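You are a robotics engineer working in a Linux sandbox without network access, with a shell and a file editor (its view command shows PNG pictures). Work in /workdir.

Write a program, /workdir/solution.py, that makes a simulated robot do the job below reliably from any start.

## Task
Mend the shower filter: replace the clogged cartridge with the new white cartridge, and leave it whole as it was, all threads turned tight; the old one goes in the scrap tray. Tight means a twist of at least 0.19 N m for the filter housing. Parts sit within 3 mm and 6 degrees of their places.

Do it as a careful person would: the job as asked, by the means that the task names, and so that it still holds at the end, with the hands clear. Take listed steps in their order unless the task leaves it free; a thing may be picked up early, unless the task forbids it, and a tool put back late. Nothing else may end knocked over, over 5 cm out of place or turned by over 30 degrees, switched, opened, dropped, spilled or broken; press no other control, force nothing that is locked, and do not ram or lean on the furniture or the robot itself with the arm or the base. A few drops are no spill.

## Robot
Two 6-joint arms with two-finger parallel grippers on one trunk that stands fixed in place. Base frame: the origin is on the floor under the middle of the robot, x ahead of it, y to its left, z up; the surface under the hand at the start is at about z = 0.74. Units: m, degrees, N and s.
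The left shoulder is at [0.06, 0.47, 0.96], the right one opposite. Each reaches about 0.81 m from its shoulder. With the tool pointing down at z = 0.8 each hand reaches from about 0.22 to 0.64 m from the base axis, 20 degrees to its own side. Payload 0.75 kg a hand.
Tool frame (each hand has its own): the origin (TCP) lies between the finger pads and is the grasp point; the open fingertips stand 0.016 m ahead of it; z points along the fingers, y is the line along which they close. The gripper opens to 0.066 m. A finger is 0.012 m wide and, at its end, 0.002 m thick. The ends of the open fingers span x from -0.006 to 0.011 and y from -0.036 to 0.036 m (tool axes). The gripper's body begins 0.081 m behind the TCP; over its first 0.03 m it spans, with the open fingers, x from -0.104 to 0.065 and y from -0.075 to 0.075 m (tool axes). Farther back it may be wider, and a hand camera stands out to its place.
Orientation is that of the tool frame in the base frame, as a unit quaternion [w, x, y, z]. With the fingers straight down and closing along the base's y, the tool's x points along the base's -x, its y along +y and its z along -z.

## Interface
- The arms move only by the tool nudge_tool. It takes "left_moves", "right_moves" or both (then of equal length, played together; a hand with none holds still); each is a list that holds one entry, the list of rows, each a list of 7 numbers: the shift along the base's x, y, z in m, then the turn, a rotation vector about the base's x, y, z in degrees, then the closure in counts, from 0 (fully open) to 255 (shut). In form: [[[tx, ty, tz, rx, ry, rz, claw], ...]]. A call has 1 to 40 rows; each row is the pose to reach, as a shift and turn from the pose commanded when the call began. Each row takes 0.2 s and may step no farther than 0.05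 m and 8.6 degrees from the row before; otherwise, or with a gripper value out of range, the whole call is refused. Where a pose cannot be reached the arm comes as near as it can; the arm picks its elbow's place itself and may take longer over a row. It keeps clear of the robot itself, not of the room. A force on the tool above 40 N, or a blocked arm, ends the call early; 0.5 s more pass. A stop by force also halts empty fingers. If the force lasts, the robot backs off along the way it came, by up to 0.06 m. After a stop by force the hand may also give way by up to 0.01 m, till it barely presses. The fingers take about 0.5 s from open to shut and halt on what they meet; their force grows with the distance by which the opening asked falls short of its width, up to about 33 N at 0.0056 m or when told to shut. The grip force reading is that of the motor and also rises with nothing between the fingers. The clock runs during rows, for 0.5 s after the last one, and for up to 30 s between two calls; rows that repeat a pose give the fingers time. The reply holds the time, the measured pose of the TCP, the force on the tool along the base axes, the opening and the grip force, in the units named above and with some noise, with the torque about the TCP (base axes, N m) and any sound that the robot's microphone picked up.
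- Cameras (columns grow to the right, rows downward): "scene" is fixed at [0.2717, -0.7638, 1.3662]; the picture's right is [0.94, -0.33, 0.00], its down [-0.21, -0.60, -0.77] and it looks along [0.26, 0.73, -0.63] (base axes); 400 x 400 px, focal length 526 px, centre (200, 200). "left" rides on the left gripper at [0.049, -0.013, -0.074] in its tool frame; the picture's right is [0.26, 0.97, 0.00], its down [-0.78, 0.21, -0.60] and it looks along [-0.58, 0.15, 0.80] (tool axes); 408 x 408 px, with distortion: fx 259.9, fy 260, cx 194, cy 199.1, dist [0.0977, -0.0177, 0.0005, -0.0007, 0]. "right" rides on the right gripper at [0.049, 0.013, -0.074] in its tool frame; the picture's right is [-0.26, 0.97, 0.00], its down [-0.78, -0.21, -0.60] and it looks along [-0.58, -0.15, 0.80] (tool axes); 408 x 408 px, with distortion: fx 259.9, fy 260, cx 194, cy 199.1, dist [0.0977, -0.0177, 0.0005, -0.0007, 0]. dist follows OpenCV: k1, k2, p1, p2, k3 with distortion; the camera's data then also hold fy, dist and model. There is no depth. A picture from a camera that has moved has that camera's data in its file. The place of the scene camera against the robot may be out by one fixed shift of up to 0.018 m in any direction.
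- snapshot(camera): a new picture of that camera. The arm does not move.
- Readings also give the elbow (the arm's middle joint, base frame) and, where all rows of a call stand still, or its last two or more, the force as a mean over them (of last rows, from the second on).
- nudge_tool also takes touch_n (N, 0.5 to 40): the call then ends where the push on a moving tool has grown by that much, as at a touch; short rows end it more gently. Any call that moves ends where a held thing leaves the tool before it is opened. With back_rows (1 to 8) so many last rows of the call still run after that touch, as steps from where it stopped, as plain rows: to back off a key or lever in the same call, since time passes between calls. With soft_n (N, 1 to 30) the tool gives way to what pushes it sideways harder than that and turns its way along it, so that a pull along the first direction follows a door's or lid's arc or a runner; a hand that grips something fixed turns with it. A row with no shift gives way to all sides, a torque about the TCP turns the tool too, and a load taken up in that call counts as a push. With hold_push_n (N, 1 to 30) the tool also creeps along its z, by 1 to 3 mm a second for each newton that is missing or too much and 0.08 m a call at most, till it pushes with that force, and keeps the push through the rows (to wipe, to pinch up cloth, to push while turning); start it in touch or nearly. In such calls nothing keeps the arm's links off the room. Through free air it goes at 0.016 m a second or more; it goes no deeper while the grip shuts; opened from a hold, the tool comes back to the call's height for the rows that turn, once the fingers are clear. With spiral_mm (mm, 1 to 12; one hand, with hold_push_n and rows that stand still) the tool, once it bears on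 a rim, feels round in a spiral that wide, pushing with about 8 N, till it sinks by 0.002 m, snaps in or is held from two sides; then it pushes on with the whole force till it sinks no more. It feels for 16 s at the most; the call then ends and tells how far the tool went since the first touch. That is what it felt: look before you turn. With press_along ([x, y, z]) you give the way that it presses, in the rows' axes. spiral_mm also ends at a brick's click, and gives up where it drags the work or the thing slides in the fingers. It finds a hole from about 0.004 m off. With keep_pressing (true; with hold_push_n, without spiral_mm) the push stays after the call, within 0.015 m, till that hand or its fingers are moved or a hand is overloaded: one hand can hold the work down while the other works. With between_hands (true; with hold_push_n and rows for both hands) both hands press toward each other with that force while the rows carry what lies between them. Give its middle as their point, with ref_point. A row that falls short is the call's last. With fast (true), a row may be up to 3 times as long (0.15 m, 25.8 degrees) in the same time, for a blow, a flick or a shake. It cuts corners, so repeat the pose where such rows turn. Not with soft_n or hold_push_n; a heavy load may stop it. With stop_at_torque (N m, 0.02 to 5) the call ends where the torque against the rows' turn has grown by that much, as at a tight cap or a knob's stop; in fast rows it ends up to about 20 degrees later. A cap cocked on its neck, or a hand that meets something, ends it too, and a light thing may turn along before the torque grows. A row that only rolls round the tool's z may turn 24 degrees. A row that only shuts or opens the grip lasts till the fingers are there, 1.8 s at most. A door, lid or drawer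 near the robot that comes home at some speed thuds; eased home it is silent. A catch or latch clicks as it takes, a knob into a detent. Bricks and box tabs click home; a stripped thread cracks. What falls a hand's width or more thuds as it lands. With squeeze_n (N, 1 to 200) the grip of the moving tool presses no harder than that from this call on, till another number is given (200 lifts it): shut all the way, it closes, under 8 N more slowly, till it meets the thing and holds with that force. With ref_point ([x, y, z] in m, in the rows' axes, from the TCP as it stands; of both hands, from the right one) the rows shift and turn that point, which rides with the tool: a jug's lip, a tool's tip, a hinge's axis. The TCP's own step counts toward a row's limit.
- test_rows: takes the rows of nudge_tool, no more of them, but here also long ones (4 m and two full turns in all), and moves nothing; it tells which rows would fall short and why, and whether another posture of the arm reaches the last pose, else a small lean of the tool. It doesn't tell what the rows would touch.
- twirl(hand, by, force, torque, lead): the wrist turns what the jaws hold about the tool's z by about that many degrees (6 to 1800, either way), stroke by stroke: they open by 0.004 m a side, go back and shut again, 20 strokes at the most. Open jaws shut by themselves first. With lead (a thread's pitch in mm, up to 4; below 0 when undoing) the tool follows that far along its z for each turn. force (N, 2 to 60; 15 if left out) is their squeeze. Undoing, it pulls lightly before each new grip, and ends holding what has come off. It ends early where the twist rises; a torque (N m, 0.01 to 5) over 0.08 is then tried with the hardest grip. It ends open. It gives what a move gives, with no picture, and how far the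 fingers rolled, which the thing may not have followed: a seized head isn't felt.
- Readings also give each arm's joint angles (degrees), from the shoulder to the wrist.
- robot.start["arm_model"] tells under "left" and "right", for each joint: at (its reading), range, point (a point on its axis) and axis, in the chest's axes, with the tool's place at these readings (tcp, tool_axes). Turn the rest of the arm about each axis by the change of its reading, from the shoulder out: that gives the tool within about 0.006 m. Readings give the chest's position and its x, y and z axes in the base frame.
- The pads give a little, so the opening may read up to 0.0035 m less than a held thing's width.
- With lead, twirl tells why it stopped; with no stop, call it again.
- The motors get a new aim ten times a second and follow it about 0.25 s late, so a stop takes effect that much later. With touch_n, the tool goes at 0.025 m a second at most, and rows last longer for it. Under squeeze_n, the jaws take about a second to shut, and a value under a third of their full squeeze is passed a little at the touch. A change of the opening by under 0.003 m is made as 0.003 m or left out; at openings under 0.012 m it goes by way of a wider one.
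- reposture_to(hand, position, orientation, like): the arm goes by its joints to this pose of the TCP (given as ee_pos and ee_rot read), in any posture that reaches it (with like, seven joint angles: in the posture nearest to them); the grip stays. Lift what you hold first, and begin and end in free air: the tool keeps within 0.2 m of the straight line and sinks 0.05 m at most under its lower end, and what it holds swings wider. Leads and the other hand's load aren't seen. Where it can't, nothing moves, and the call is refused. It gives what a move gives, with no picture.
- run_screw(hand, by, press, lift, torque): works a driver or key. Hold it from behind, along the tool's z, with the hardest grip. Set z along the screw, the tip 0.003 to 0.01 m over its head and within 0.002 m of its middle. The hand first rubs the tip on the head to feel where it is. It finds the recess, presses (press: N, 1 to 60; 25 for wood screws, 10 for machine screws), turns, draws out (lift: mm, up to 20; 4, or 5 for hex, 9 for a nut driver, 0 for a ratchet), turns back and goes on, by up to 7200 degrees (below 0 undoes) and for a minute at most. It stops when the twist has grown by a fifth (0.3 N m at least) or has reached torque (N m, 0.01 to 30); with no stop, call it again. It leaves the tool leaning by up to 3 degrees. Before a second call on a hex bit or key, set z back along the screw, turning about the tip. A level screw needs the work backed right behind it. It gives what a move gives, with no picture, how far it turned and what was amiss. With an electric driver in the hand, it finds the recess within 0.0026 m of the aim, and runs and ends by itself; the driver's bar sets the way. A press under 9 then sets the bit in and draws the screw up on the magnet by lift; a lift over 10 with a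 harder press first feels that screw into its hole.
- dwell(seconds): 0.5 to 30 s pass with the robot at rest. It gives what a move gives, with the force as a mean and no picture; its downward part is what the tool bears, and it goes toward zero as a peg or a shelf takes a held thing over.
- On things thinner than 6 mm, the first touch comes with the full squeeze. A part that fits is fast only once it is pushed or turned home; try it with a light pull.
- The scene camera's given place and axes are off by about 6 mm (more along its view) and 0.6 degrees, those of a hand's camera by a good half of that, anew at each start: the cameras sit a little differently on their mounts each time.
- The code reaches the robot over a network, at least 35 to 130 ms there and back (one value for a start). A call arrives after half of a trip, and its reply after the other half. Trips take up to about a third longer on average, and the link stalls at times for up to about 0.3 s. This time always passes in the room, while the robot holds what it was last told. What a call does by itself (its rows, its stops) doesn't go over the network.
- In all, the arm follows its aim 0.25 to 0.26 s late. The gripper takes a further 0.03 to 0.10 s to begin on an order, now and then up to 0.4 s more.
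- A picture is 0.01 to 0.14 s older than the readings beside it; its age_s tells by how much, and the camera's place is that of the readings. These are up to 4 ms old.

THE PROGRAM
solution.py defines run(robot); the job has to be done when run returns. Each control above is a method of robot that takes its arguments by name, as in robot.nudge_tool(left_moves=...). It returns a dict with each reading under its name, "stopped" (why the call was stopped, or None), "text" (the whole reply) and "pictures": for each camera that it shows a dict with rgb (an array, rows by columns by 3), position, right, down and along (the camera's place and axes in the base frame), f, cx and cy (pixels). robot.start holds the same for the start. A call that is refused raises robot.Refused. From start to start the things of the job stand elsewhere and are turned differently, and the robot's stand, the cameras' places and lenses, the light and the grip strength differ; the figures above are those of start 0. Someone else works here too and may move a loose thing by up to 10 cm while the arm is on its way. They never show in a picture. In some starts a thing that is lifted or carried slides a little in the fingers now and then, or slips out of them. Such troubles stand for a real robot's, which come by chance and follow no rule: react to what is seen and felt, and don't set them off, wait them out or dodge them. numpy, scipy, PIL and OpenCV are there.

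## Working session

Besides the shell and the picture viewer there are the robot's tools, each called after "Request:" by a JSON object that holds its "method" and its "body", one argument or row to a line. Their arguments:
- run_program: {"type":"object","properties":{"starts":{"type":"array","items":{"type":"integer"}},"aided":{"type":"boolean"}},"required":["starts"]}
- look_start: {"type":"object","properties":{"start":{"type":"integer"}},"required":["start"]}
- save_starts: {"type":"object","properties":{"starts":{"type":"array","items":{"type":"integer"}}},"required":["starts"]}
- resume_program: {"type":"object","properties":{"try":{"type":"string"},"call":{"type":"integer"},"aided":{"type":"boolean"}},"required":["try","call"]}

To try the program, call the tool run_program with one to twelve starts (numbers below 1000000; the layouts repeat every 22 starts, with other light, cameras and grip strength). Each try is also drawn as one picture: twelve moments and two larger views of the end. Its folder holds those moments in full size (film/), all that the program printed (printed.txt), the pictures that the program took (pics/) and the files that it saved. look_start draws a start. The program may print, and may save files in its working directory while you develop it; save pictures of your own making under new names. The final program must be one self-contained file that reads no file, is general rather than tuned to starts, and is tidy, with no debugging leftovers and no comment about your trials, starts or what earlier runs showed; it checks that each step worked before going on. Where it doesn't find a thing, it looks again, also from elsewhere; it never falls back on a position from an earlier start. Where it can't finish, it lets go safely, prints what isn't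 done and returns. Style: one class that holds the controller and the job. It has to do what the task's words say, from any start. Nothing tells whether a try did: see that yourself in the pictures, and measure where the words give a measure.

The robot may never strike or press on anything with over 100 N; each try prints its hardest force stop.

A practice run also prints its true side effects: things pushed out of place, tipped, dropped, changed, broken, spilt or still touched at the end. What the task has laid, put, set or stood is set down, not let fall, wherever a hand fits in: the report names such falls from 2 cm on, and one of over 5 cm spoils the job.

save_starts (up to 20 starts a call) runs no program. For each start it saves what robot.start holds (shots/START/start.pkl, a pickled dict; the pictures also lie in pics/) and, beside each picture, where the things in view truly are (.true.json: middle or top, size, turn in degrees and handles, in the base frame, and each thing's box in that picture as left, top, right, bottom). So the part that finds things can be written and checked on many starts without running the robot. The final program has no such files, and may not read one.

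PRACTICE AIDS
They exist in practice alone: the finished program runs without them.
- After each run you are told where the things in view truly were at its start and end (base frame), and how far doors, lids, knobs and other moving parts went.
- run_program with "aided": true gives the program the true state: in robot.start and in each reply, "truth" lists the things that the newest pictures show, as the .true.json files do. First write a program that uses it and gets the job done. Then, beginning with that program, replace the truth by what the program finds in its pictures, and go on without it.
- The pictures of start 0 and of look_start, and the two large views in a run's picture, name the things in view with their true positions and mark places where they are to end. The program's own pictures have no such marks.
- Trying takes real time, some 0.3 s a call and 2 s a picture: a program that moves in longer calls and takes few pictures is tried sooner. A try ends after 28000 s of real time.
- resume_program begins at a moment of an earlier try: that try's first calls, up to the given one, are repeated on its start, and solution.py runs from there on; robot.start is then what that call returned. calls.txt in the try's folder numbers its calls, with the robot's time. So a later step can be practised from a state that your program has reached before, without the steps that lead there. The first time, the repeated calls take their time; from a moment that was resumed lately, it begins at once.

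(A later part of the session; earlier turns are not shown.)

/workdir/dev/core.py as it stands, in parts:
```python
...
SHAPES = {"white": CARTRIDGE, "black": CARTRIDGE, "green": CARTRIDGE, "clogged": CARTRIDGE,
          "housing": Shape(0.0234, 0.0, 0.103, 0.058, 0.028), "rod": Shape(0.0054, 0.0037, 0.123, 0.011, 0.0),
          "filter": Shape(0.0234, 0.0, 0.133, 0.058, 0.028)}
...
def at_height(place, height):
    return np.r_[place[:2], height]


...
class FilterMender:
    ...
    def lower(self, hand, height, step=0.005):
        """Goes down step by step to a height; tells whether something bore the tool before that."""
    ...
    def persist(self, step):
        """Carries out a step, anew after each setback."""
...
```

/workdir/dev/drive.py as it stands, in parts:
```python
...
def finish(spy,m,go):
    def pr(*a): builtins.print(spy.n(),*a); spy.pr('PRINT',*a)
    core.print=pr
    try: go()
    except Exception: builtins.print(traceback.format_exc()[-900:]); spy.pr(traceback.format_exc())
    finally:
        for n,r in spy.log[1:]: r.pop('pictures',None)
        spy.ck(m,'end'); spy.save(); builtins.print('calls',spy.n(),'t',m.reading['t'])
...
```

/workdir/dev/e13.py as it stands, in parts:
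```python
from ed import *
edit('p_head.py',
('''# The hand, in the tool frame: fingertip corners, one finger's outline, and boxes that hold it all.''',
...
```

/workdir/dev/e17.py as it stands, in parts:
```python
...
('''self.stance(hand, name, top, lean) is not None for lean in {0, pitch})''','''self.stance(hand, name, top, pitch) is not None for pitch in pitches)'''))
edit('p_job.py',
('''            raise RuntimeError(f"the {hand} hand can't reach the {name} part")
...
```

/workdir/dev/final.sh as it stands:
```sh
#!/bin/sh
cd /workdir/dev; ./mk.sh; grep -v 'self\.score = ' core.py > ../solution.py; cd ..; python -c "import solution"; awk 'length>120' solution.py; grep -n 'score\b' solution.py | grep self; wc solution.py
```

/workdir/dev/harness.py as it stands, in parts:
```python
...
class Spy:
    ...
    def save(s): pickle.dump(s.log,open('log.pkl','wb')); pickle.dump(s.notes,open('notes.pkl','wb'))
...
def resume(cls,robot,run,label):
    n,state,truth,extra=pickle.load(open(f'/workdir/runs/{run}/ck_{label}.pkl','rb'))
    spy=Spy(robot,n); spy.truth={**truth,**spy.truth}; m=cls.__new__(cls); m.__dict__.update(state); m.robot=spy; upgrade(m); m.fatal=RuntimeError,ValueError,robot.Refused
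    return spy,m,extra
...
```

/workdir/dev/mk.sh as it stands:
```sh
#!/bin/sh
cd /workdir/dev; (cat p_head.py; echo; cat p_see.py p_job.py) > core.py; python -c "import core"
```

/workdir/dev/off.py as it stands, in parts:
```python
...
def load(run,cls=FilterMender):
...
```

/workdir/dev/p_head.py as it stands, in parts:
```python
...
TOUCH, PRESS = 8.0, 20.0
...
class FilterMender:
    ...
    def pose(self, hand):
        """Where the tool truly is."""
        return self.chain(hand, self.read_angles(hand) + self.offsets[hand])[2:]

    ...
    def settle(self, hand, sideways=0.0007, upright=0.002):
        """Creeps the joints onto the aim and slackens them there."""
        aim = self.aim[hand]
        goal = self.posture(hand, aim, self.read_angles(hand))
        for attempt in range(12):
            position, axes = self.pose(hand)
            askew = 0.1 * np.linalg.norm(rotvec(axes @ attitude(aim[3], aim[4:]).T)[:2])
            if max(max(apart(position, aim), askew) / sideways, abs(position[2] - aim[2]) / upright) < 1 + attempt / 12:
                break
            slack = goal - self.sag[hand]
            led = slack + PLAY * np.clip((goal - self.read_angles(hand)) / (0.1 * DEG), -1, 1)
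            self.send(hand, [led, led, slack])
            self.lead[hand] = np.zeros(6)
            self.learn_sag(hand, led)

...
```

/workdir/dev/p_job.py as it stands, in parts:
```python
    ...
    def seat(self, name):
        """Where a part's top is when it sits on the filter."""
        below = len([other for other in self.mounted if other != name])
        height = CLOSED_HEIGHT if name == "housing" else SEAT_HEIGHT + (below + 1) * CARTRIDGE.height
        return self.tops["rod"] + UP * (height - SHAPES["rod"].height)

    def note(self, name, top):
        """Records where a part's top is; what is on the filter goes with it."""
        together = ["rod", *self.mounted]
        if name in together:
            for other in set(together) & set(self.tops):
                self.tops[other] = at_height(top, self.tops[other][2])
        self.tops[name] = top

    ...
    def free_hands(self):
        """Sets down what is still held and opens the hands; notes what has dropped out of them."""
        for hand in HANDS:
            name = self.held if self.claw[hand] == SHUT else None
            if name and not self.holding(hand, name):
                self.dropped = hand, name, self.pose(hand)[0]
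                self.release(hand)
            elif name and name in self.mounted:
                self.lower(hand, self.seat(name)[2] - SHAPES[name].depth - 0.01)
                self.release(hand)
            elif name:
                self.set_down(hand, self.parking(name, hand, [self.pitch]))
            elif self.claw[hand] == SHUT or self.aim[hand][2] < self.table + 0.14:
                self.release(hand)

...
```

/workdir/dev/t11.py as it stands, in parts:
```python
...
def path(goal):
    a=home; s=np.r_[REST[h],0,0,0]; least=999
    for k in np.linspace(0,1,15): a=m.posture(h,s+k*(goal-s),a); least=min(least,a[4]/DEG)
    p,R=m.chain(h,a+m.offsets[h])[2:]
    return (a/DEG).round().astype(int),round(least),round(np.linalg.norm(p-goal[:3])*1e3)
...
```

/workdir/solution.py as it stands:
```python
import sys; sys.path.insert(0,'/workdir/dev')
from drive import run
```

```bash
cd /workdir/dev; python - <<'E'
def edit(f,pairs):
    s=open(f).read()
    for a,b in pairs:
        assert s.count(a)==1,a
        s=s.replace(a,b)
    open(f,'w').write(s)
edit('p_head.py',[('''        """Creeps the joints onto the aim and slackens them there."""
        aim = self.aim[hand]
''','''        """Creeps the joints onto the aim and slackens them there, unless something bears the tool."""
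        aim, sag = self.aim[hand], self.sag[hand]
'''),('''        for attempt in range(12):
            position, axes = self.pose(hand)
''','''        for attempt in range(12):
            if self.reading[hand + "_contact_force"][2] > TOUCH:
                self.sag[hand] = sag
                break
            position, axes = self.pose(hand)
''')])
E
./final.sh; ls ../runs/042_start131 | grep ck_ | tr '\n' ' '; awk '$1>=55 && $1<=63' ../runs/042_start131/dbg.txt | cut -c1-160
cat > rp131.py <<'E'
import sys; sys.path.insert(0,'/workdir/dev')
from drive import *
import pickle, glob
def run(robot):
    D='/workdir/runs/042_start131/'
    log=pickle.load(open(D+'log.pkl','rb'))
    n0=max(n for n in (int(f.split('_')[-1][:-4]) for f in glob.glob(D+'ck_[0-9]*.pkl')) if n<=79)
    notes={v['call']:v for v in pickle.load(open(D+'notes.pkl','rb'))}
    spy,m,_=resume(Logged,robot,'042_start131',str(n0))
    class Replay:
        Refused=robot.Refused; start=robot.start; k=n0
        def __getattr__(s,name):
            def f(**kw):
                s.k+=1
                if s.k>79: return getattr(robot,name)(**kw)
                assert log[s.k][0]==name,(s.k,name)
                r=dict(log[s.k][1])
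                if name=='snapshot':
                    v=notes[s.k]; b=v['basis']; L=v['lens']
                    r['pictures']={'right':dict(rgb=v['rgb'],position=v['centre'],right=b[:,0],down=b[:,1],along=b[:,2],f=L[0,0],fy=L[1,1],cx=L[0,2],cy=L[1,2],dist=v['dist'])}
                return r
            return f
    spy._r=Replay()
    finish(spy,m,lambda:m.persist(m.draw_near))
E
printf "import sys; sys.path.insert(0,'/workdir/dev')\nfrom rp131 import run\n" > ../solution.py
```

```text
 1435  8555 74067 solution.py
ck_0.pkl ck_104.pkl ck_297.pkl ck_375.pkl ck_411.pkl ck_455.pkl ck_521.pkl ck_579.pkl ck_60.pkl ck_630.pkl ck_692.pkl ck_730.pkl ck_767.pkl ck_808.pkl ck_849.pkl ck_end.pkl 60  calibrate right <10v>
60    spot housing 10 [ 517.3 -119.3  869.5] [0.92 0.61] err [-3.7 11.7 -3.5]
60    spot white 10 [ 458.4 -350.3  763.5] [0.86 0.5 ] err [ 0.4 10.7 -1.5]
60    marks brass 10 ([ 514.8 -118.8  755. ] 66) 0.38 [ 517.3 -119.3  869.5] head [ 521 -131  801] y-117 t0
60 CHECKPOINT 60
60 open_filter
60  draw_near
60   shift_filter [ 470.  -150.   870.5]
60    take right housing 37.474 10
63       spot housing 1 [ 517.1 -118.5  871.1] [0.97 0.89] err [-3.9 12.5 -1.9]
```

Request:
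{"method": "resume_program", "body": {
  "try": "042_start131",
  "call": 79,
  "aided": true
}}

```text
start 131: the program ran to its end; ended at 125 s after 23 calls; force stops 0; side effects: none; picture: runs/043_start131/film.png
truly, at the start (base frame, m): filter head middle [0.521, -0.131, 0.801], turned -117.0 degrees; white cartridge middle [0.458, -0.361, 0.752], turned -76.0 degrees; black cartridge middle [0.521, -0.131, 0.819], turned -117.0 degrees; green cartridge middle [0.521, -0.131, 0.844], turned -117.0 degrees; filter housing middle [0.521, -0.131, 0.821], turned -117.0 degrees; clogged cartridge middle [0.521, -0.131, 0.794], turned -117.0 degrees; scrap top [0.478, 0.089, 0.744], turned -125.0 degrees; scrap tray middle [0.478, 0.089, 0.751], turned -125.0 degrees; leaflet middle [0.707, -0.142, 0.873], turned -89.0 degrees
truly, at the end (base frame, m): filter head middle [0.482, -0.152, 0.801], turned -120.0 degrees; white cartridge middle [0.458, -0.361, 0.752], turned -76.0 degrees; black cartridge middle [0.482, -0.151, 0.819], turned -118.0 degrees; green cartridge middle [0.482, -0.151, 0.844], turned -117.0 degrees; filter housing middle [0.482, -0.152, 0.821], turned -120.0 degrees; clogged cartridge middle [0.482, -0.151, 0.794], turned -118.0 degrees; scrap top [0.478, 0.089, 0.744], turned -125.0 degrees; leaflet middle [0.707, -0.142, 0.873], turned -89.0 degrees; scrap tray middle [0.478, 0.089, 0.751], turned -125.0 degrees; foam hair roller middle [0.77, 0.15, 0.771], turned 89.0 degrees
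82 Setback: the housing part did not come to stand
102 Setback: the housing part was not where it had been
calls 102 t 124.4
```

```bash
cd /workdir/dev; tail -32 ../runs/043_start131/dbg.txt | cut -c1-190; python - <<'E'
import pickle,numpy as np
L=pickle.load(open('/workdir/runs/043_start131/log.pkl','rb'))
for i,(n,r) in enumerate(L):
    if 't' not in r or i<19: continue
    t={x['name']:x for x in r.get('truth',[])}
    h=t.get('filter head'); print(i+60,r['right_ee_pos'],r['right_contact_force'],r['right_grip_width'],h and (h['centre'],h['tilt']))
E
```

```text
67    close_on right housing [ 517.2 -118.6  842.5]
69     lower right 0.843 0.027
71      = False tcp [ 517.1 -118.5  840.7] err [-0.1  0.1 -1.8] F [0.7, 0.6, 2.0] w 0.0659 0.1 
74     = None tcp [ 517.2 -118.9  840.3] err [-0.  0.  0.] F [-6.6, -5.0, -3.0] w 0.0577 27.8 filter housing [ 521 -131  821] y-117 t0
74    = None tcp [ 517.2 -118.9  840.3] err [-0.  0.  0.] F [-6.6, -5.0, -3.0] w 0.0577 27.8 filter housing [ 521 -131  821] y-117 t0
76   offset_in_hand right
78      spot housing 1 [ 515.4 -118.5  895.1] [0.62 0.6 ] err [-4.6 11.5 -1.9]
78    = [-1.1 -0.5 30.5] tcp [ 516.5 -118.   864.6] err [-0.7  0.9 -0.7] F [4.0, 2.8, -7.8] w 0.0577 28.1 filter housing [ 520 -130  846] y-117 t0
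79   touch_down right [ 470.  -150.   869.5]
81    lower right 0.811
82     = True tcp [ 472.9 -144.7  878.6] err [ 2.9  5.3 18.3] F [2.9, 2.4, 10.4] w 0.0573 28.5 filter housing [ 481 -152  821] y-120 t0
82    !! touch_down InterruptedError the housing part did not come to stand
82   !! shift_filter InterruptedError the housing part did not come to stand
82  !! draw_near InterruptedError the housing part did not come to stand
82 PRINT Setback: the housing part did not come to stand
82 recover
82  lower right 0.831
83   = True tcp [ 473.1 -144.6  878.5] err [ 3.1  5.4 23.2] F [-0.9, -0.2, 15.3] w 0.0573 28.1 filter housing [ 482 -152  821] y-120 t0
83  release right
87 draw_near
87  shift_filter [ 470.  -150.   870.5]
87   take right housing 37.534 10
90      spot housing 1 None [0 0] 
90    search right housing [ 517.2 -118.6  870.5]
102       spot housing 4 [ 479.  -139.9  871.9] [0.8  0.47] err [-3.  12.1 -1.1]
102    !! take InterruptedError the housing part was not where it had been
102   !! shift_filter InterruptedError the housing part was not where it had been
102  !! draw_near InterruptedError the housing part was not where it had been
102 PRINT Setback: the housing part was not where it had been
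102 recover
102 draw_near
102 CHECKPOINT end
79 [0.4762, -0.1563, 0.8809] [8.9, 7.5, -0.5] 0.0573 ([0.481, -0.152, 0.802], 1)
80 [0.4765, -0.1575, 0.8812] [-2.3, -1.4, -0.3] 0.0573 ([0.481, -0.153, 0.802], 1)
81 [0.4779, -0.155, 0.8804] [-0.4, 0.5, 8.2] 0.0573 ([0.481, -0.152, 0.801], 0)
82 [0.4779, -0.1549, 0.8803] [2.9, 2.4, 10.4] 0.0573 ([0.481, -0.152, 0.801], 0)
83 [0.4781, -0.1547, 0.8802] [-0.9, -0.2, 15.3] 0.0573 ([0.482, -0.152, 0.801], 0)
84 [0.4775, -0.1549, 0.8804] [5.7, 6.7, -6.9] 0.0573 ([0.482, -0.152, 0.802], 0)
85 [0.4775, -0.155, 0.8804] [9.8, 7.1, -7.3] 0.0573 ([0.482, -0.152, 0.802], 0)
86 [0.4788, -0.154, 0.8877] [7.1, 4.5, -1.1] 0.0659 ([0.482, -0.152, 0.801], 0)
87 [0.4786, -0.1554, 0.9621] [0.6, 1.4, -3.2] 0.0659 ([0.482, -0.152, 0.801], 0)
88 [0.517, -0.1355, 0.9382] [-7.7, -4.8, -1.5] 0.0659 ([0.482, -0.152, 0.801], 0)
89 [0.516, -0.1363, 0.9283] [-7.0, -6.0, -1.7] 0.0659 ([0.482, -0.152, 0.801], 0)
91 [0.501, -0.0869, 0.9736] [10.0, 8.1, 1.3] 0.0659 ([0.482, -0.152, 0.801], 0)
92 [0.5011, -0.0868, 0.9747] [-0.9, -1.1, -3.9] 0.0659 ([0.482, -0.152, 0.801], 0)
94 [0.4731, -0.133, 0.9811] [11.3, 10.1, 2.8] 0.0659 ([0.482, -0.152, 0.801], 0)
95 [0.4728, -0.1323, 0.9822] [-2.8, -4.0, -2.6] 0.0659 ([0.482, -0.152, 0.801], 0)
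97 [0.507, -0.1787, 0.9857] [-9.1, -5.3, -2.7] 0.0659 ([0.482, -0.152, 0.801], 0)
98 [0.5073, -0.1791, 0.9857] [-0.5, 0.0, 0.8] 0.0659 ([0.482, -0.152, 0.801], 0)
100 [0.5603, -0.1636, 0.9831] [-10.1, -6.7, -2.5] 0.0659 ([0.482, -0.152, 0.801], 0)
101 [0.5595, -0.1643, 0.9829] [-4.1, -1.5, -3.2] 0.0659 ([0.482, -0.152, 0.801], 0)
```

```bash
cd /workdir/dev; python - <<'E'
s=open('p_job.py').read()
a='''                self.lower(hand, self.seat(name)[2] - SHAPES[name].depth - 0.01)
'''
assert s.count(a)==1
open('p_job.py','w').write(s.replace(a,a+'''                self.note(name, at_height(self.pose(hand)[0], self.tops[name][2]))
'''))
E
./final.sh; cp ../solution.py final_v2.py; grep -nE 'open\(|pickle|truth|sys\.|/workdir|debug|TODO' ../solution.py; head -12 ../solution.py
```

```text
 1436  8558 74150 solution.py
"""Mends a shower filter: swaps its clogged cartridge for the new one and closes it tight.

Each arm first calibrates its joints and camera on the printed leaflet. The right hand then takes
the filter apart and puts it together again; it keeps the loose head from turning by pressing it
onto the table. The left hand carries the clogged cartridge on to the scrap tray.
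"""
from collections import namedtuple
from contextlib import suppress
from itertools import product

import cv2
import numpy as np
```

Request:
{"method": "run_program", "body": {
  "starts": [217,218,219,220,221,222,223,224,225,226,227,228],
  "aided": false
}}

```text
start 217: the program ran to its end; ended at 1284 s after 931 calls; force stops 0; side effects: none; picture: runs/044_start217/film.png
truly, at the start (base frame, m): filter head middle [0.554, -0.176, 0.801], turned -89.0 degrees; white cartridge middle [0.504, -0.337, 0.752], turned -96.0 degrees; black cartridge middle [0.554, -0.176, 0.819], turned -89.0 degrees; green cartridge middle [0.554, -0.176, 0.844], turned -89.0 degrees; filter housing middle [0.554, -0.176, 0.821], turned -89.0 degrees; clogged cartridge middle [0.554, -0.176, 0.794], turned -89.0 degrees; scrap top [0.535, 0.216, 0.744], turned -102.0 degrees; scrap tray middle [0.535, 0.216, 0.751], turned -102.0 degrees; leaflet middle [0.751, -0.178, 0.873], turned -89.0 degrees
truly, at the end (base frame, m): filter head middle [0.557, -0.174, 0.801], turned -90.0 degrees; white cartridge middle [0.556, -0.175, 0.794], turned -72.0 degrees; green cartridge middle [0.556, -0.175, 0.844], turned -112.0 degrees; filter housing middle [0.557, -0.174, 0.821], turned -34.0 degrees; clogged cartridge middle [0.535, 0.213, 0.756], turned -63.0 degrees; scrap top [0.535, 0.216, 0.744], turned -102.0 degrees; scrap tray middle [0.535, 0.216, 0.751], turned -102.0 degrees
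Setback: the black part was not where it had been
The housing is tight at 0.47 N m.
The filter is mended.

start 218: the program ran to its end; ended at 1203 s after 919 calls; force stops 0; side effects: none; picture: runs/044_start218/film.png
truly, at the start (base frame, m): filter head middle [0.509, -0.202, 0.801], turned -112.0 degrees; white cartridge middle [0.534, -0.346, 0.752], turned -103.0 degrees; black cartridge middle [0.509, -0.202, 0.819], turned -112.0 degrees; green cartridge middle [0.509, -0.202, 0.844], turned -112.0 degrees; filter housing middle [0.509, -0.202, 0.821], turned -112.0 degrees; clogged cartridge middle [0.509, -0.202, 0.794], turned -112.0 degrees; scrap top [0.562, 0.151, 0.744], turned -67.0 degrees; scrap tray middle [0.562, 0.151, 0.751], turned -67.0 degrees
truly, at the end (base frame, m): filter head middle [0.496, -0.211, 0.801], turned -111.0 degrees; white cartridge middle [0.495, -0.211, 0.794], turned -80.0 degrees; black cartridge middle [0.497, -0.211, 0.819], turned 5.0 degrees; green cartridge middle [0.497, -0.211, 0.844], turned -155.0 degrees; filter housing middle [0.496, -0.211, 0.821], turned -101.0 degrees; clogged cartridge middle [0.567, 0.15, 0.756], turned -92.0 degrees; scrap top [0.562, 0.151, 0.744], turned -67.0 degrees; scrap tray middle [0.562, 0.151, 0.751], turned -67.0 degrees
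Setback: stopped in row 9 (right hand): the held thing left the tool; the commanded pose is now the measured one
The housing is tight at 0.46 N m.
The filter is mended.

start 219: the program ran to its end; ended at 1187 s after 897 calls; force stops 0; side effects: none; picture: runs/044_start219/film.png
truly, at the start (base frame, m): filter head middle [0.521, -0.131, 0.801], turned -117.0 degrees; white cartridge middle [0.458, -0.361, 0.752], turned -76.0 degrees; black cartridge middle [0.521, -0.131, 0.819], turned -117.0 degrees; green cartridge middle [0.521, -0.131, 0.844], turned -117.0 degrees; filter housing middle [0.521, -0.131, 0.821], turned -117.0 degrees; clogged cartridge middle [0.521, -0.131, 0.794], turned -117.0 degrees; scrap top [0.478, 0.089, 0.744], turned -125.0 degrees; scrap tray middle [0.478, 0.089, 0.751], turned -125.0 degrees; leaflet middle [0.707, -0.142, 0.873], turned -89.0 degrees
truly, at the end (base frame, m): filter head middle [0.522, -0.132, 0.801], turned -112.0 degrees; white cartridge middle [0.522, -0.132, 0.794], turned -117.0 degrees; black cartridge middle [0.522, -0.132, 0.819], turned 33.0 degrees; green cartridge middle [0.522, -0.132, 0.844], turned -162.0 degrees; filter housing middle [0.522, -0.132, 0.821], turned -138.0 degrees; clogged cartridge middle [0.479, 0.088, 0.756], turned -98.0 degrees; scrap top [0.478, 0.088, 0.744], turned -125.0 degrees; scrap tray middle [0.478, 0.088, 0.751], turned -125.0 degrees
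The housing is tight at 0.49 N m.
The filter is mended.

start 220: the program ran to its end; ended at 1103 s after 834 calls; force stops 0; side effects: none; picture: runs/044_start220/film.png
truly, at the start (base frame, m): filter head middle [0.57, -0.313, 0.801], turned -81.0 degrees; white cartridge middle [0.484, -0.344, 0.752], turned -78.0 degrees; black cartridge middle [0.57, -0.313, 0.819], turned -81.0 degrees; green cartridge middle [0.57, -0.313, 0.844], turned -81.0 degrees; filter housing middle [0.57, -0.313, 0.821], turned -81.0 degrees; clogged cartridge middle [0.57, -0.313, 0.794], turned -81.0 degrees; scrap top [0.454, 0.149, 0.744], turned -86.0 degrees; scrap tray middle [0.454, 0.149, 0.751], turned -86.0 degrees
truly, at the end (base frame, m): filter head middle [0.559, -0.313, 0.801], turned -82.0 degrees; white cartridge middle [0.559, -0.314, 0.794], turned -136.0 degrees; black cartridge middle [0.559, -0.314, 0.819], turned -78.0 degrees; green cartridge middle [0.559, -0.314, 0.844], turned -108.0 degrees; filter housing middle [0.559, -0.313, 0.821], turned 9.0 degrees; clogged cartridge middle [0.457, 0.146, 0.756], turned -70.0 degrees; scrap top [0.455, 0.149, 0.744], turned -86.0 degrees; scrap tray middle [0.455, 0.149, 0.751], turned -86.0 degrees
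The housing is tight at 0.46 N m.
The filter is mended.

start 221: the program ran to its end; ended at 1177 s after 870 calls; force stops 0; side effects: none; picture: runs/044_start221/film.png
truly, at the start (base frame, m): filter head middle [0.542, -0.334, 0.801], turned -88.0 degrees; white cartridge middle [0.65, -0.29, 0.752], turned -78.0 degrees; black cartridge middle [0.542, -0.334, 0.819], turned -88.0 degrees; green cartridge middle [0.542, -0.334, 0.844], turned -88.0 degrees; filter housing middle [0.542, -0.334, 0.821], turned -88.0 degrees; clogged cartridge middle [0.542, -0.334, 0.794], turned -88.0 degrees; scrap top [0.523, 0.235, 0.744], turned -88.0 degrees; scrap tray middle [0.523, 0.235, 0.751], turned -88.0 degrees
truly, at the end (base frame, m): filter head middle [0.534, -0.337, 0.801], turned -89.0 degrees; white cartridge middle [0.534, -0.336, 0.794], turned 86.0 degrees; black cartridge middle [0.534, -0.336, 0.819], turned 168.0 degrees; green cartridge middle [0.534, -0.336, 0.844], turned -123.0 degrees; filter housing middle [0.534, -0.337, 0.821], turned -166.0 degrees; clogged cartridge middle [0.532, 0.23, 0.756], turned -41.0 degrees; scrap top [0.523, 0.235, 0.744], turned -88.0 degrees; scrap tray middle [0.523, 0.235, 0.751], turned -88.0 degrees
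The housing is tight at 0.59 N m.
The filter is mended.

start 222: the program ran to its end; ended at 1084 s after 800 calls; force stops 0; side effects: none; picture: runs/044_start222/film.png
truly, at the start (base frame, m): filter head middle [0.537, -0.212, 0.801], turned -81.0 degrees; white cartridge middle [0.409, -0.337, 0.752], turned -105.0 degrees; black cartridge middle [0.537, -0.212, 0.819], turned -81.0 degrees; green cartridge middle [0.537, -0.212, 0.844], turned -81.0 degrees; filter housing middle [0.537, -0.212, 0.821], turned -81.0 degrees; clogged cartridge middle [0.537, -0.212, 0.794], turned -81.0 degrees; scrap top [0.44, 0.152, 0.744], turned -92.0 degrees; scrap tray middle [0.44, 0.152, 0.751], turned -92.0 degrees; leaflet middle [0.738, -0.106, 0.873], turned -86.0 degrees
truly, at the end (base frame, m): filter head middle [0.529, -0.216, 0.801], turned -82.0 degrees; white cartridge middle [0.528, -0.217, 0.794], turned -120.0 degrees; filter housing middle [0.529, -0.216, 0.821], turned -76.0 degrees; clogged cartridge middle [0.442, 0.151, 0.756], turned -62.0 degrees; scrap top [0.44, 0.152, 0.744], turned -92.0 degrees; scrap tray middle [0.44, 0.152, 0.751], turned -92.0 degrees
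The housing is tight at 0.43 N m.
The filter is mended.

start 223: the program ran to its end; ended at 1156 s after 898 calls; force stops 0; side effects: none; picture: runs/044_start223/film.png
truly, at the start (base frame, m): filter head middle [0.479, -0.065, 0.801], turned -144.0 degrees; white cartridge middle [0.429, -0.27, 0.752], turned -90.0 degrees; black cartridge middle [0.479, -0.065, 0.819], turned -144.0 degrees; green cartridge middle [0.479, -0.065, 0.844], turned -144.0 degrees; filter housing middle [0.479, -0.065, 0.821], turned -144.0 degrees; clogged cartridge middle [0.479, -0.065, 0.794], turned -144.0 degrees; scrap top [0.442, 0.216, 0.744], turned -109.0 degrees; scrap tray middle [0.442, 0.216, 0.751], turned -109.0 degrees; leaflet middle [0.708, -0.109, 0.873], turned -83.0 degrees
truly, at the end (base frame, m): green cartridge middle [0.475, -0.07, 0.844], turned 148.0 degrees; filter housing middle [0.474, -0.07, 0.821], turned -41.0 degrees; clogged cartridge middle [0.444, 0.218, 0.756], turned -101.0 degrees; scrap top [0.442, 0.216, 0.744], turned -109.0 degrees; scrap tray middle [0.442, 0.216, 0.751], turned -109.0 degrees
The housing is tight at 0.43 N m.
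The filter is mended.

start 224: the program ran to its end; ended at 1073 s after 798 calls; force stops 0; side effects: none; picture: runs/044_start224/film.png
truly, at the start (base frame, m): filter head middle [0.436, -0.195, 0.801], turned -95.0 degrees; white cartridge middle [0.454, -0.314, 0.752], turned -102.0 degrees; black cartridge middle [0.436, -0.195, 0.819], turned -95.0 degrees; green cartridge middle [0.436, -0.195, 0.844], turned -95.0 degrees; filter housing middle [0.436, -0.195, 0.821], turned -95.0 degrees; clogged cartridge middle [0.436, -0.195, 0.794], turned -95.0 degrees; scrap top [0.484, 0.211, 0.744], turned -70.0 degrees; scrap tray middle [0.484, 0.211, 0.751], turned -70.0 degrees
truly, at the end (base frame, m): filter head middle [0.432, -0.198, 0.801], turned -96.0 degrees; white cartridge middle [0.431, -0.198, 0.794], turned -60.0 degrees; black cartridge middle [0.432, -0.198, 0.819], turned -87.0 degrees; green cartridge middle [0.432, -0.198, 0.844], turned -97.0 degrees; filter housing middle [0.432, -0.198, 0.821], turned -68.0 degrees; clogged cartridge middle [0.49, 0.212, 0.756], turned -84.0 degrees; scrap top [0.484, 0.211, 0.744], turned -70.0 degrees; scrap tray middle [0.484, 0.211, 0.751], turned -70.0 degrees
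Setback: the clogged part was not where it had been
The housing is tight at 0.48 N m.
The filter is mended.

start 225: the program ran to its end; ended at 1063 s after 777 calls; force stops 0; side effects: none; picture: runs/044_start225/film.png
truly, at the start (base frame, m): filter head middle [0.505, -0.287, 0.801], turned -87.0 degrees; white cartridge middle [0.369, -0.389, 0.752], turned -106.0 degrees; black cartridge middle [0.505, -0.287, 0.819], turned -87.0 degrees; green cartridge middle [0.505, -0.287, 0.844], turned -87.0 degrees; filter housing middle [0.505, -0.287, 0.821], turned -87.0 degrees; clogged cartridge middle [0.505, -0.287, 0.794], turned -87.0 degrees; scrap top [0.379, 0.098, 0.744], turned -99.0 degrees; scrap tray middle [0.379, 0.098, 0.751], turned -99.0 degrees; leaflet middle [0.671, -0.146, 0.873], turned -88.0 degrees
truly, at the end (base frame, m): filter head middle [0.502, -0.289, 0.801], turned -88.0 degrees; white cartridge middle [0.502, -0.288, 0.794], turned -118.0 degrees; black cartridge middle [0.502, -0.288, 0.819], turned 105.0 degrees; green cartridge middle [0.502, -0.289, 0.844], turned -85.0 degrees; filter housing middle [0.502, -0.289, 0.821], turned -68.0 degrees; clogged cartridge middle [0.38, 0.097, 0.756], turned 107.0 degrees; scrap top [0.379, 0.098, 0.744], turned -99.0 degrees; scrap tray middle [0.379, 0.098, 0.751], turned -99.0 degrees
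The housing is tight at 0.50 N m.
The filter is mended.

start 226: the program ran to its end; ended at 1030 s after 788 calls; force stops 0; side effects: none; picture: runs/044_start226/film.png
truly, at the start (base frame, m): filter head middle [0.52, -0.274, 0.801], turned -68.0 degrees; white cartridge middle [0.426, -0.28, 0.752], turned -98.0 degrees; black cartridge middle [0.52, -0.274, 0.819], turned -68.0 degrees; green cartridge middle [0.52, -0.274, 0.844], turned -68.0 degrees; filter housing middle [0.52, -0.274, 0.821], turned -68.0 degrees; clogged cartridge middle [0.52, -0.274, 0.794], turned -68.0 degrees; scrap top [0.463, 0.157, 0.744], turned -56.0 degrees; scrap tray middle [0.463, 0.157, 0.751], turned -56.0 degrees; leaflet middle [0.709, -0.029, 0.873], turned -91.0 degrees
truly, at the end (base frame, m): filter head middle [0.514, -0.276, 0.801], turned -68.0 degrees; white cartridge middle [0.514, -0.276, 0.794], turned 107.0 degrees; black cartridge middle [0.514, -0.276, 0.819], turned -65.0 degrees; green cartridge middle [0.514, -0.275, 0.844], turned -87.0 degrees; filter housing middle [0.514, -0.276, 0.821], turned 18.0 degrees; clogged cartridge middle [0.463, 0.157, 0.756], turned -53.0 degrees; scrap top [0.463, 0.157, 0.744], turned -56.0 degrees; scrap tray middle [0.463, 0.157, 0.751], turned -56.0 degrees
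The housing is tight at 0.41 N m.
The filter is mended.

start 227: the program ran to its end; ended at 1176 s after 920 calls; force stops 0; side effects: none; picture: runs/044_start227/film.png
truly, at the start (base frame, m): filter head middle [0.508, -0.284, 0.801], turned -95.0 degrees; white cartridge middle [0.415, -0.37, 0.752], turned -105.0 degrees; black cartridge middle [0.508, -0.284, 0.819], turned -95.0 degrees; green cartridge middle [0.508, -0.284, 0.844], turned -95.0 degrees; filter housing middle [0.508, -0.284, 0.821], turned -95.0 degrees; clogged cartridge middle [0.508, -0.284, 0.794], turned -95.0 degrees; scrap top [0.422, 0.06, 0.744], turned -58.0 degrees; scrap tray middle [0.422, 0.06, 0.751], turned -58.0 degrees
truly, at the end (base frame, m): filter head middle [0.491, -0.293, 0.801], turned -94.0 degrees; white cartridge middle [0.49, -0.293, 0.794], turned 5.0 degrees; black cartridge middle [0.49, -0.293, 0.819], turned 116.0 degrees; green cartridge middle [0.49, -0.293, 0.844], turned -112.0 degrees; filter housing middle [0.491, -0.293, 0.821], turned -1.0 degrees; clogged cartridge middle [0.426, 0.057, 0.756], turned -57.0 degrees; scrap top [0.422, 0.06, 0.744], turned -58.0 degrees; scrap tray middle [0.422, 0.06, 0.751], turned -58.0 degrees
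The housing is tight at 0.65 N m.
The filter is mended.

start 228: the program ran to its end; ended at 1096 s after 781 calls; force stops 0; side effects: none; picture: runs/044_start228/film.png
truly, at the start (base frame, m): filter head middle [0.377, -0.223, 0.801], turned -47.0 degrees; white cartridge middle [0.355, -0.388, 0.752], turned -86.0 degrees; black cartridge middle [0.377, -0.223, 0.819], turned -47.0 degrees; green cartridge middle [0.377, -0.223, 0.844], turned -47.0 degrees; filter housing middle [0.377, -0.223, 0.821], turned -47.0 degrees; clogged cartridge middle [0.377, -0.223, 0.794], turned -47.0 degrees; scrap top [0.382, 0.056, 0.744], turned -87.0 degrees; scrap tray middle [0.382, 0.056, 0.751], turned -87.0 degrees; leaflet middle [0.611, -0.193, 0.873], turned -89.0 degrees
truly, at the end (base frame, m): filter head middle [0.373, -0.225, 0.801], turned -47.0 degrees; white cartridge middle [0.373, -0.226, 0.794], turned -61.0 degrees; black cartridge middle [0.373, -0.225, 0.819], turned -135.0 degrees; green cartridge middle [0.373, -0.225, 0.844], turned -172.0 degrees; filter housing middle [0.373, -0.225, 0.821], turned -68.0 degrees; clogged cartridge middle [0.385, 0.053, 0.756], turned -29.0 degrees; scrap top [0.382, 0.056, 0.744], turned -87.0 degrees; leaflet middle [0.611, -0.193, 0.873], turned -89.0 degrees; scrap tray middle [0.382, 0.056, 0.751], turned -87.0 degrees
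The housing is tight at 0.63 N m.
The filter is mended.
```

```bash
cd /workdir; cmp solution.py dev/final_v2.py && echo same; wc -l solution.py; grep -nE "open\(|pickle|truth|imwrite|\.save\(|np\.load|^import|^from|^class |^def " solution.py; ls runs | tail -14; for s in 217 218 222 223 224; do echo "== $s"; cat runs/044_start$s/printed.txt | tail -12; ls runs/044_start$s; done
```

```text
same
1436 solution.py
7:from collections import namedtuple
8:from contextlib import suppress
9:from itertools import product
11:import cv2
12:import numpy as np
13:from scipy.ndimage import binary_opening, distance_transform_edt, gaussian_filter1d, label
14:from scipy.spatial import KDTree
15:from scipy.spatial.transform import Rotation
82:def turn(rotvec):
86:def rotvec(matrix):
90:def attitude(yaw, lean=(0.0, 0.0)):
95:def apart(first, second):
100:def at_height(place, height):
104:def wrap(angle, period=360.0):
108:def likeness(name, colours):
125:def largest(mask):
131:def filled_hull(shape, cells):
139:def robust_fit(misses, scale, noise, rounds=12):
151:class FilterMender:
1435:def run(robot):
042_start151
043_start131
044_start217
044_start218
044_start219
044_start220
044_start221
044_start222
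044_start223
044_start224
044_start225
044_start226
044_start227
044_start228
== 217
Setback: the black part was not where it had been
The housing is tight at 0.47 N m.
The filter is mended.
calls.txt
film
film.png
pics
printed.txt
solution.py
== 218
Setback: stopped in row 9 (right hand): the held thing left the tool; the commanded pose is now the measured one
The housing is tight at 0.46 N m.
The filter is mended.
calls.txt
film
film.png
pics
printed.txt
solution.py
== 222
The housing is tight at 0.43 N m.
The filter is mended.
calls.txt
film
film.png
pics
printed.txt
solution.py
== 223
The housing is tight at 0.43 N m.
The filter is mended.
calls.txt
film
film.png
pics
printed.txt
solution.py
== 224
Setback: the clogged part was not where it had been
The housing is tight at 0.48 N m.
The filter is mended.
calls.txt
film
film.png
pics
printed.txt
solution.py
```

View /workdir/runs/044_start217/film.png

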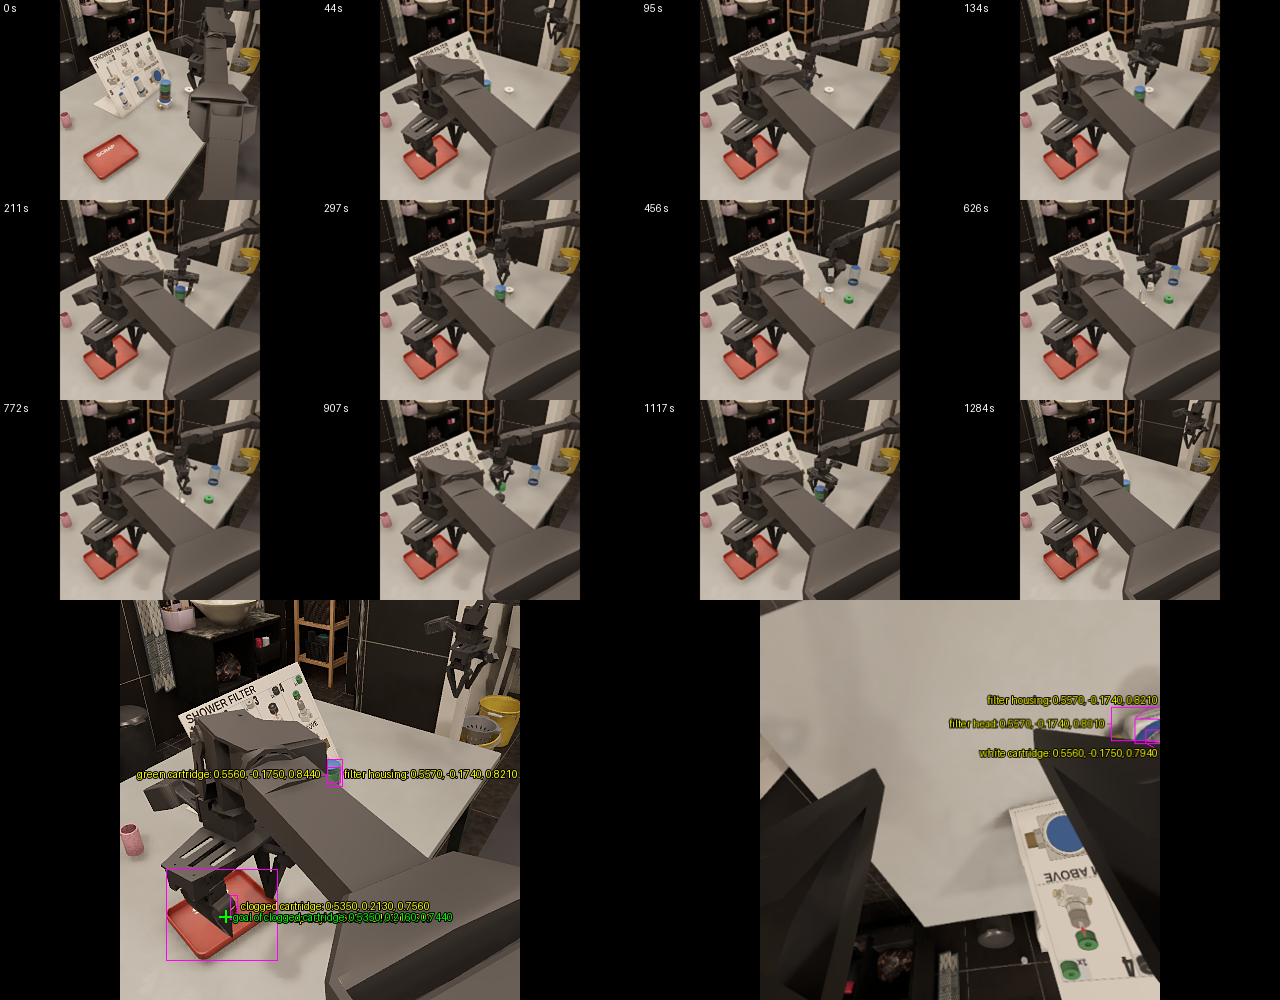

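View /workdir/runs/044_start222/film.png

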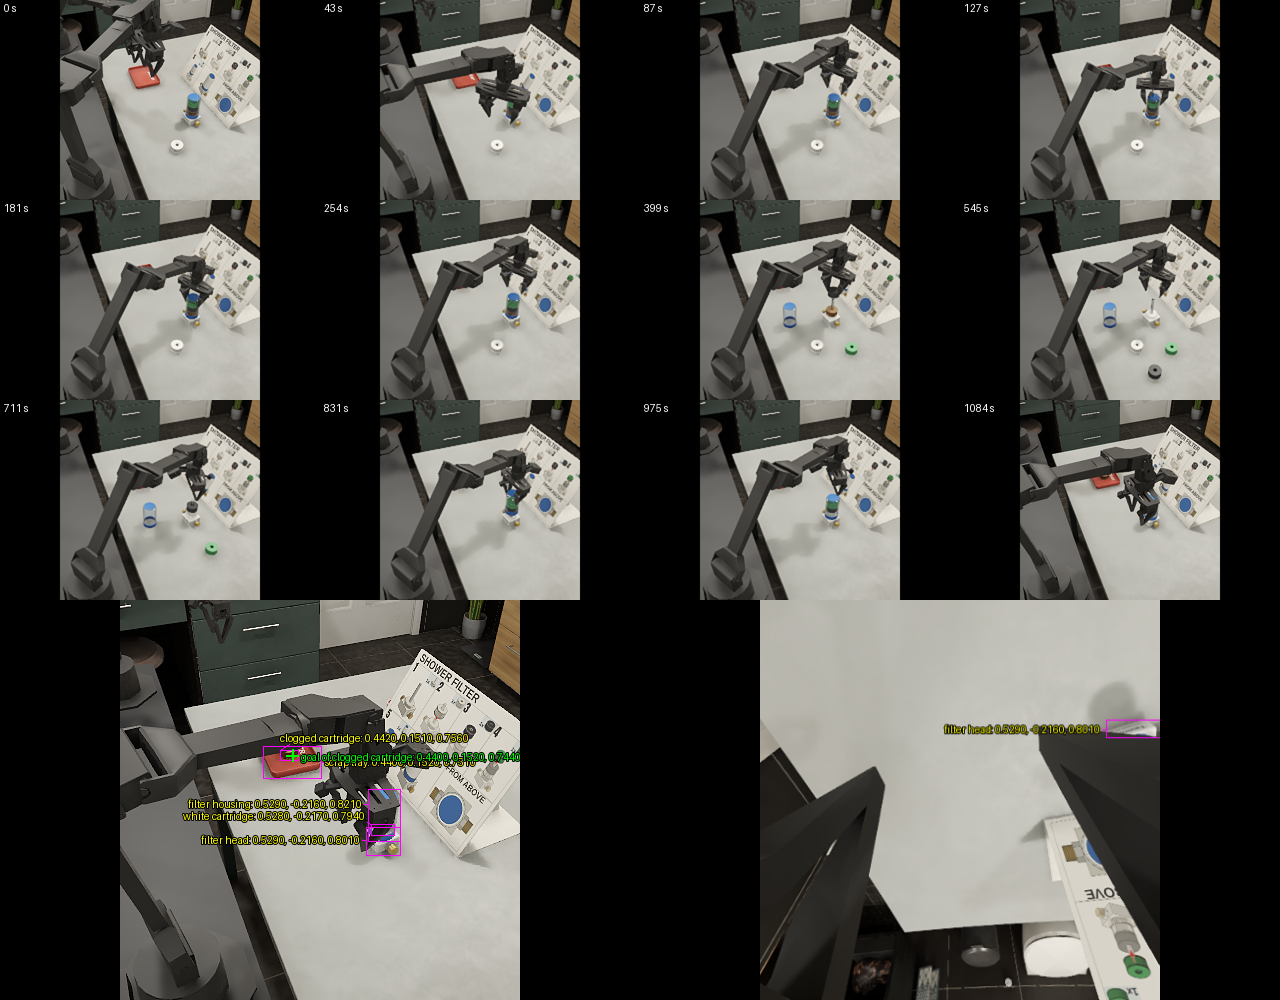

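View /workdir/runs/044_start223/film.png

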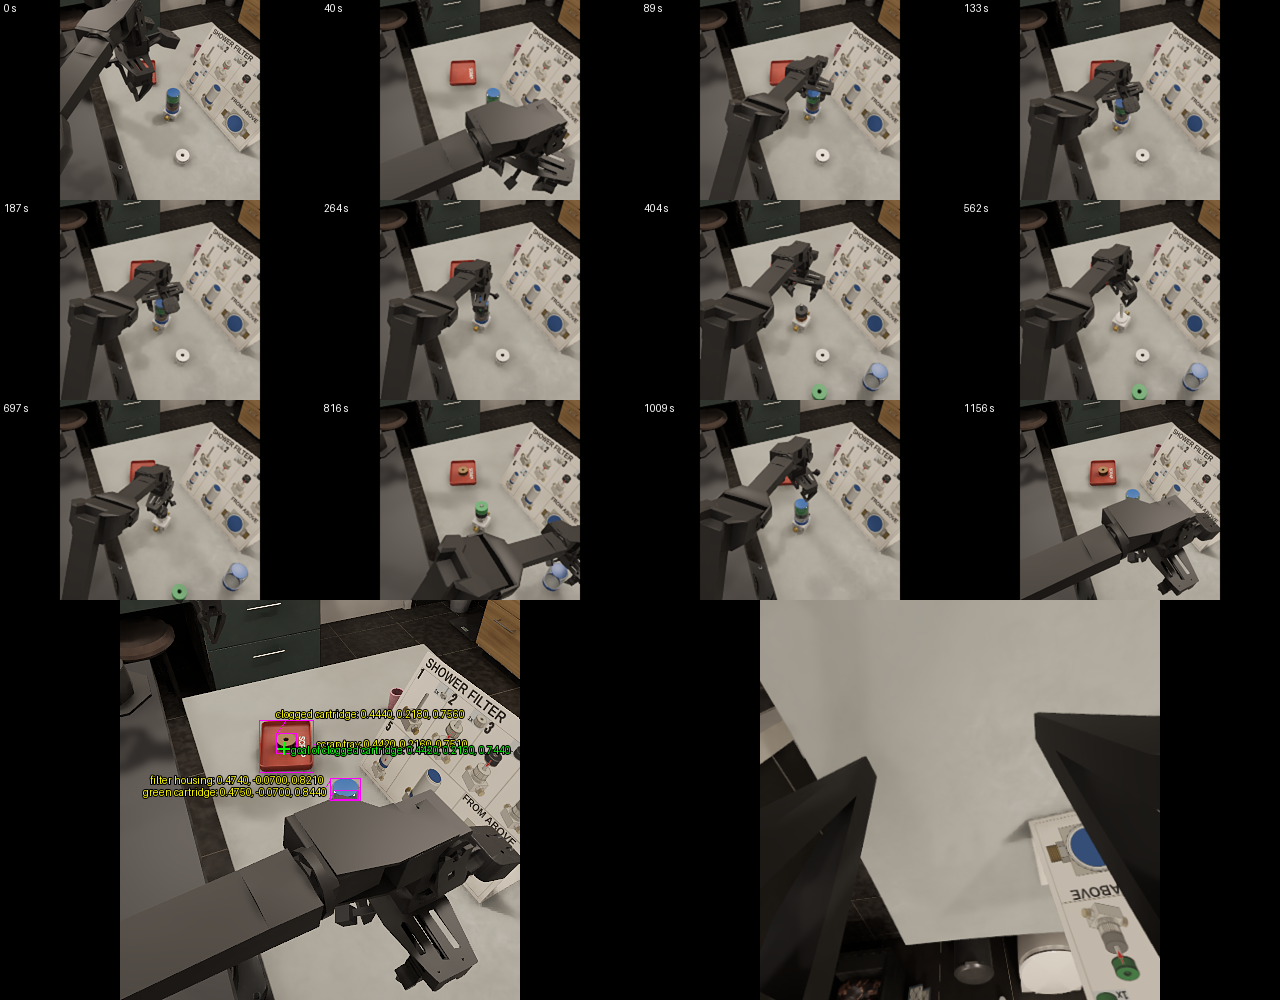

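```bash
cd /workdir; ls runs/044_start222/film; python3 - <<'E'
from PIL import Image
import glob
rows=[]
spec={217:[(8,(200,130,300,230)),(9,(190,130,290,230)),(10,(190,130,290,230))],222:[(8,(215,165,315,265)),(9,(215,165,315,265)),(10,(215,165,315,265))],223:[(7,(150,175,250,275)),(9,(150,175,250,275)),(10,(150,175,250,275))]}
W=Image.new('RGB',(1080,1080))
for r,(s,l) in enumerate(spec.items()):
    fs=sorted(glob.glob(f'runs/044_start{s}/film/*'))
    print(s,len(fs))
    for c,(i,b) in enumerate(l):
        im=Image.open(fs[i]).convert('RGB'); k=im.size[0]/400
        W.paste(im.crop(tuple(int(v*k) for v in b)).resize((360,360),Image.LANCZOS),(c*360,r*360))
W.save('dev/last_check.png')
E
grep -n "left the tool" runs/044_start218/calls.txt | cut -c1-300
```

```text
00_0s.png
01_43s.png
02_87s.png
03_127s.png
04_181s.png
05_254s.png
06_399s.png
07_545s.png
08_711s.png
09_831s.png
10_975s.png
11_1084s.png
217 12
222 12
223 12
```

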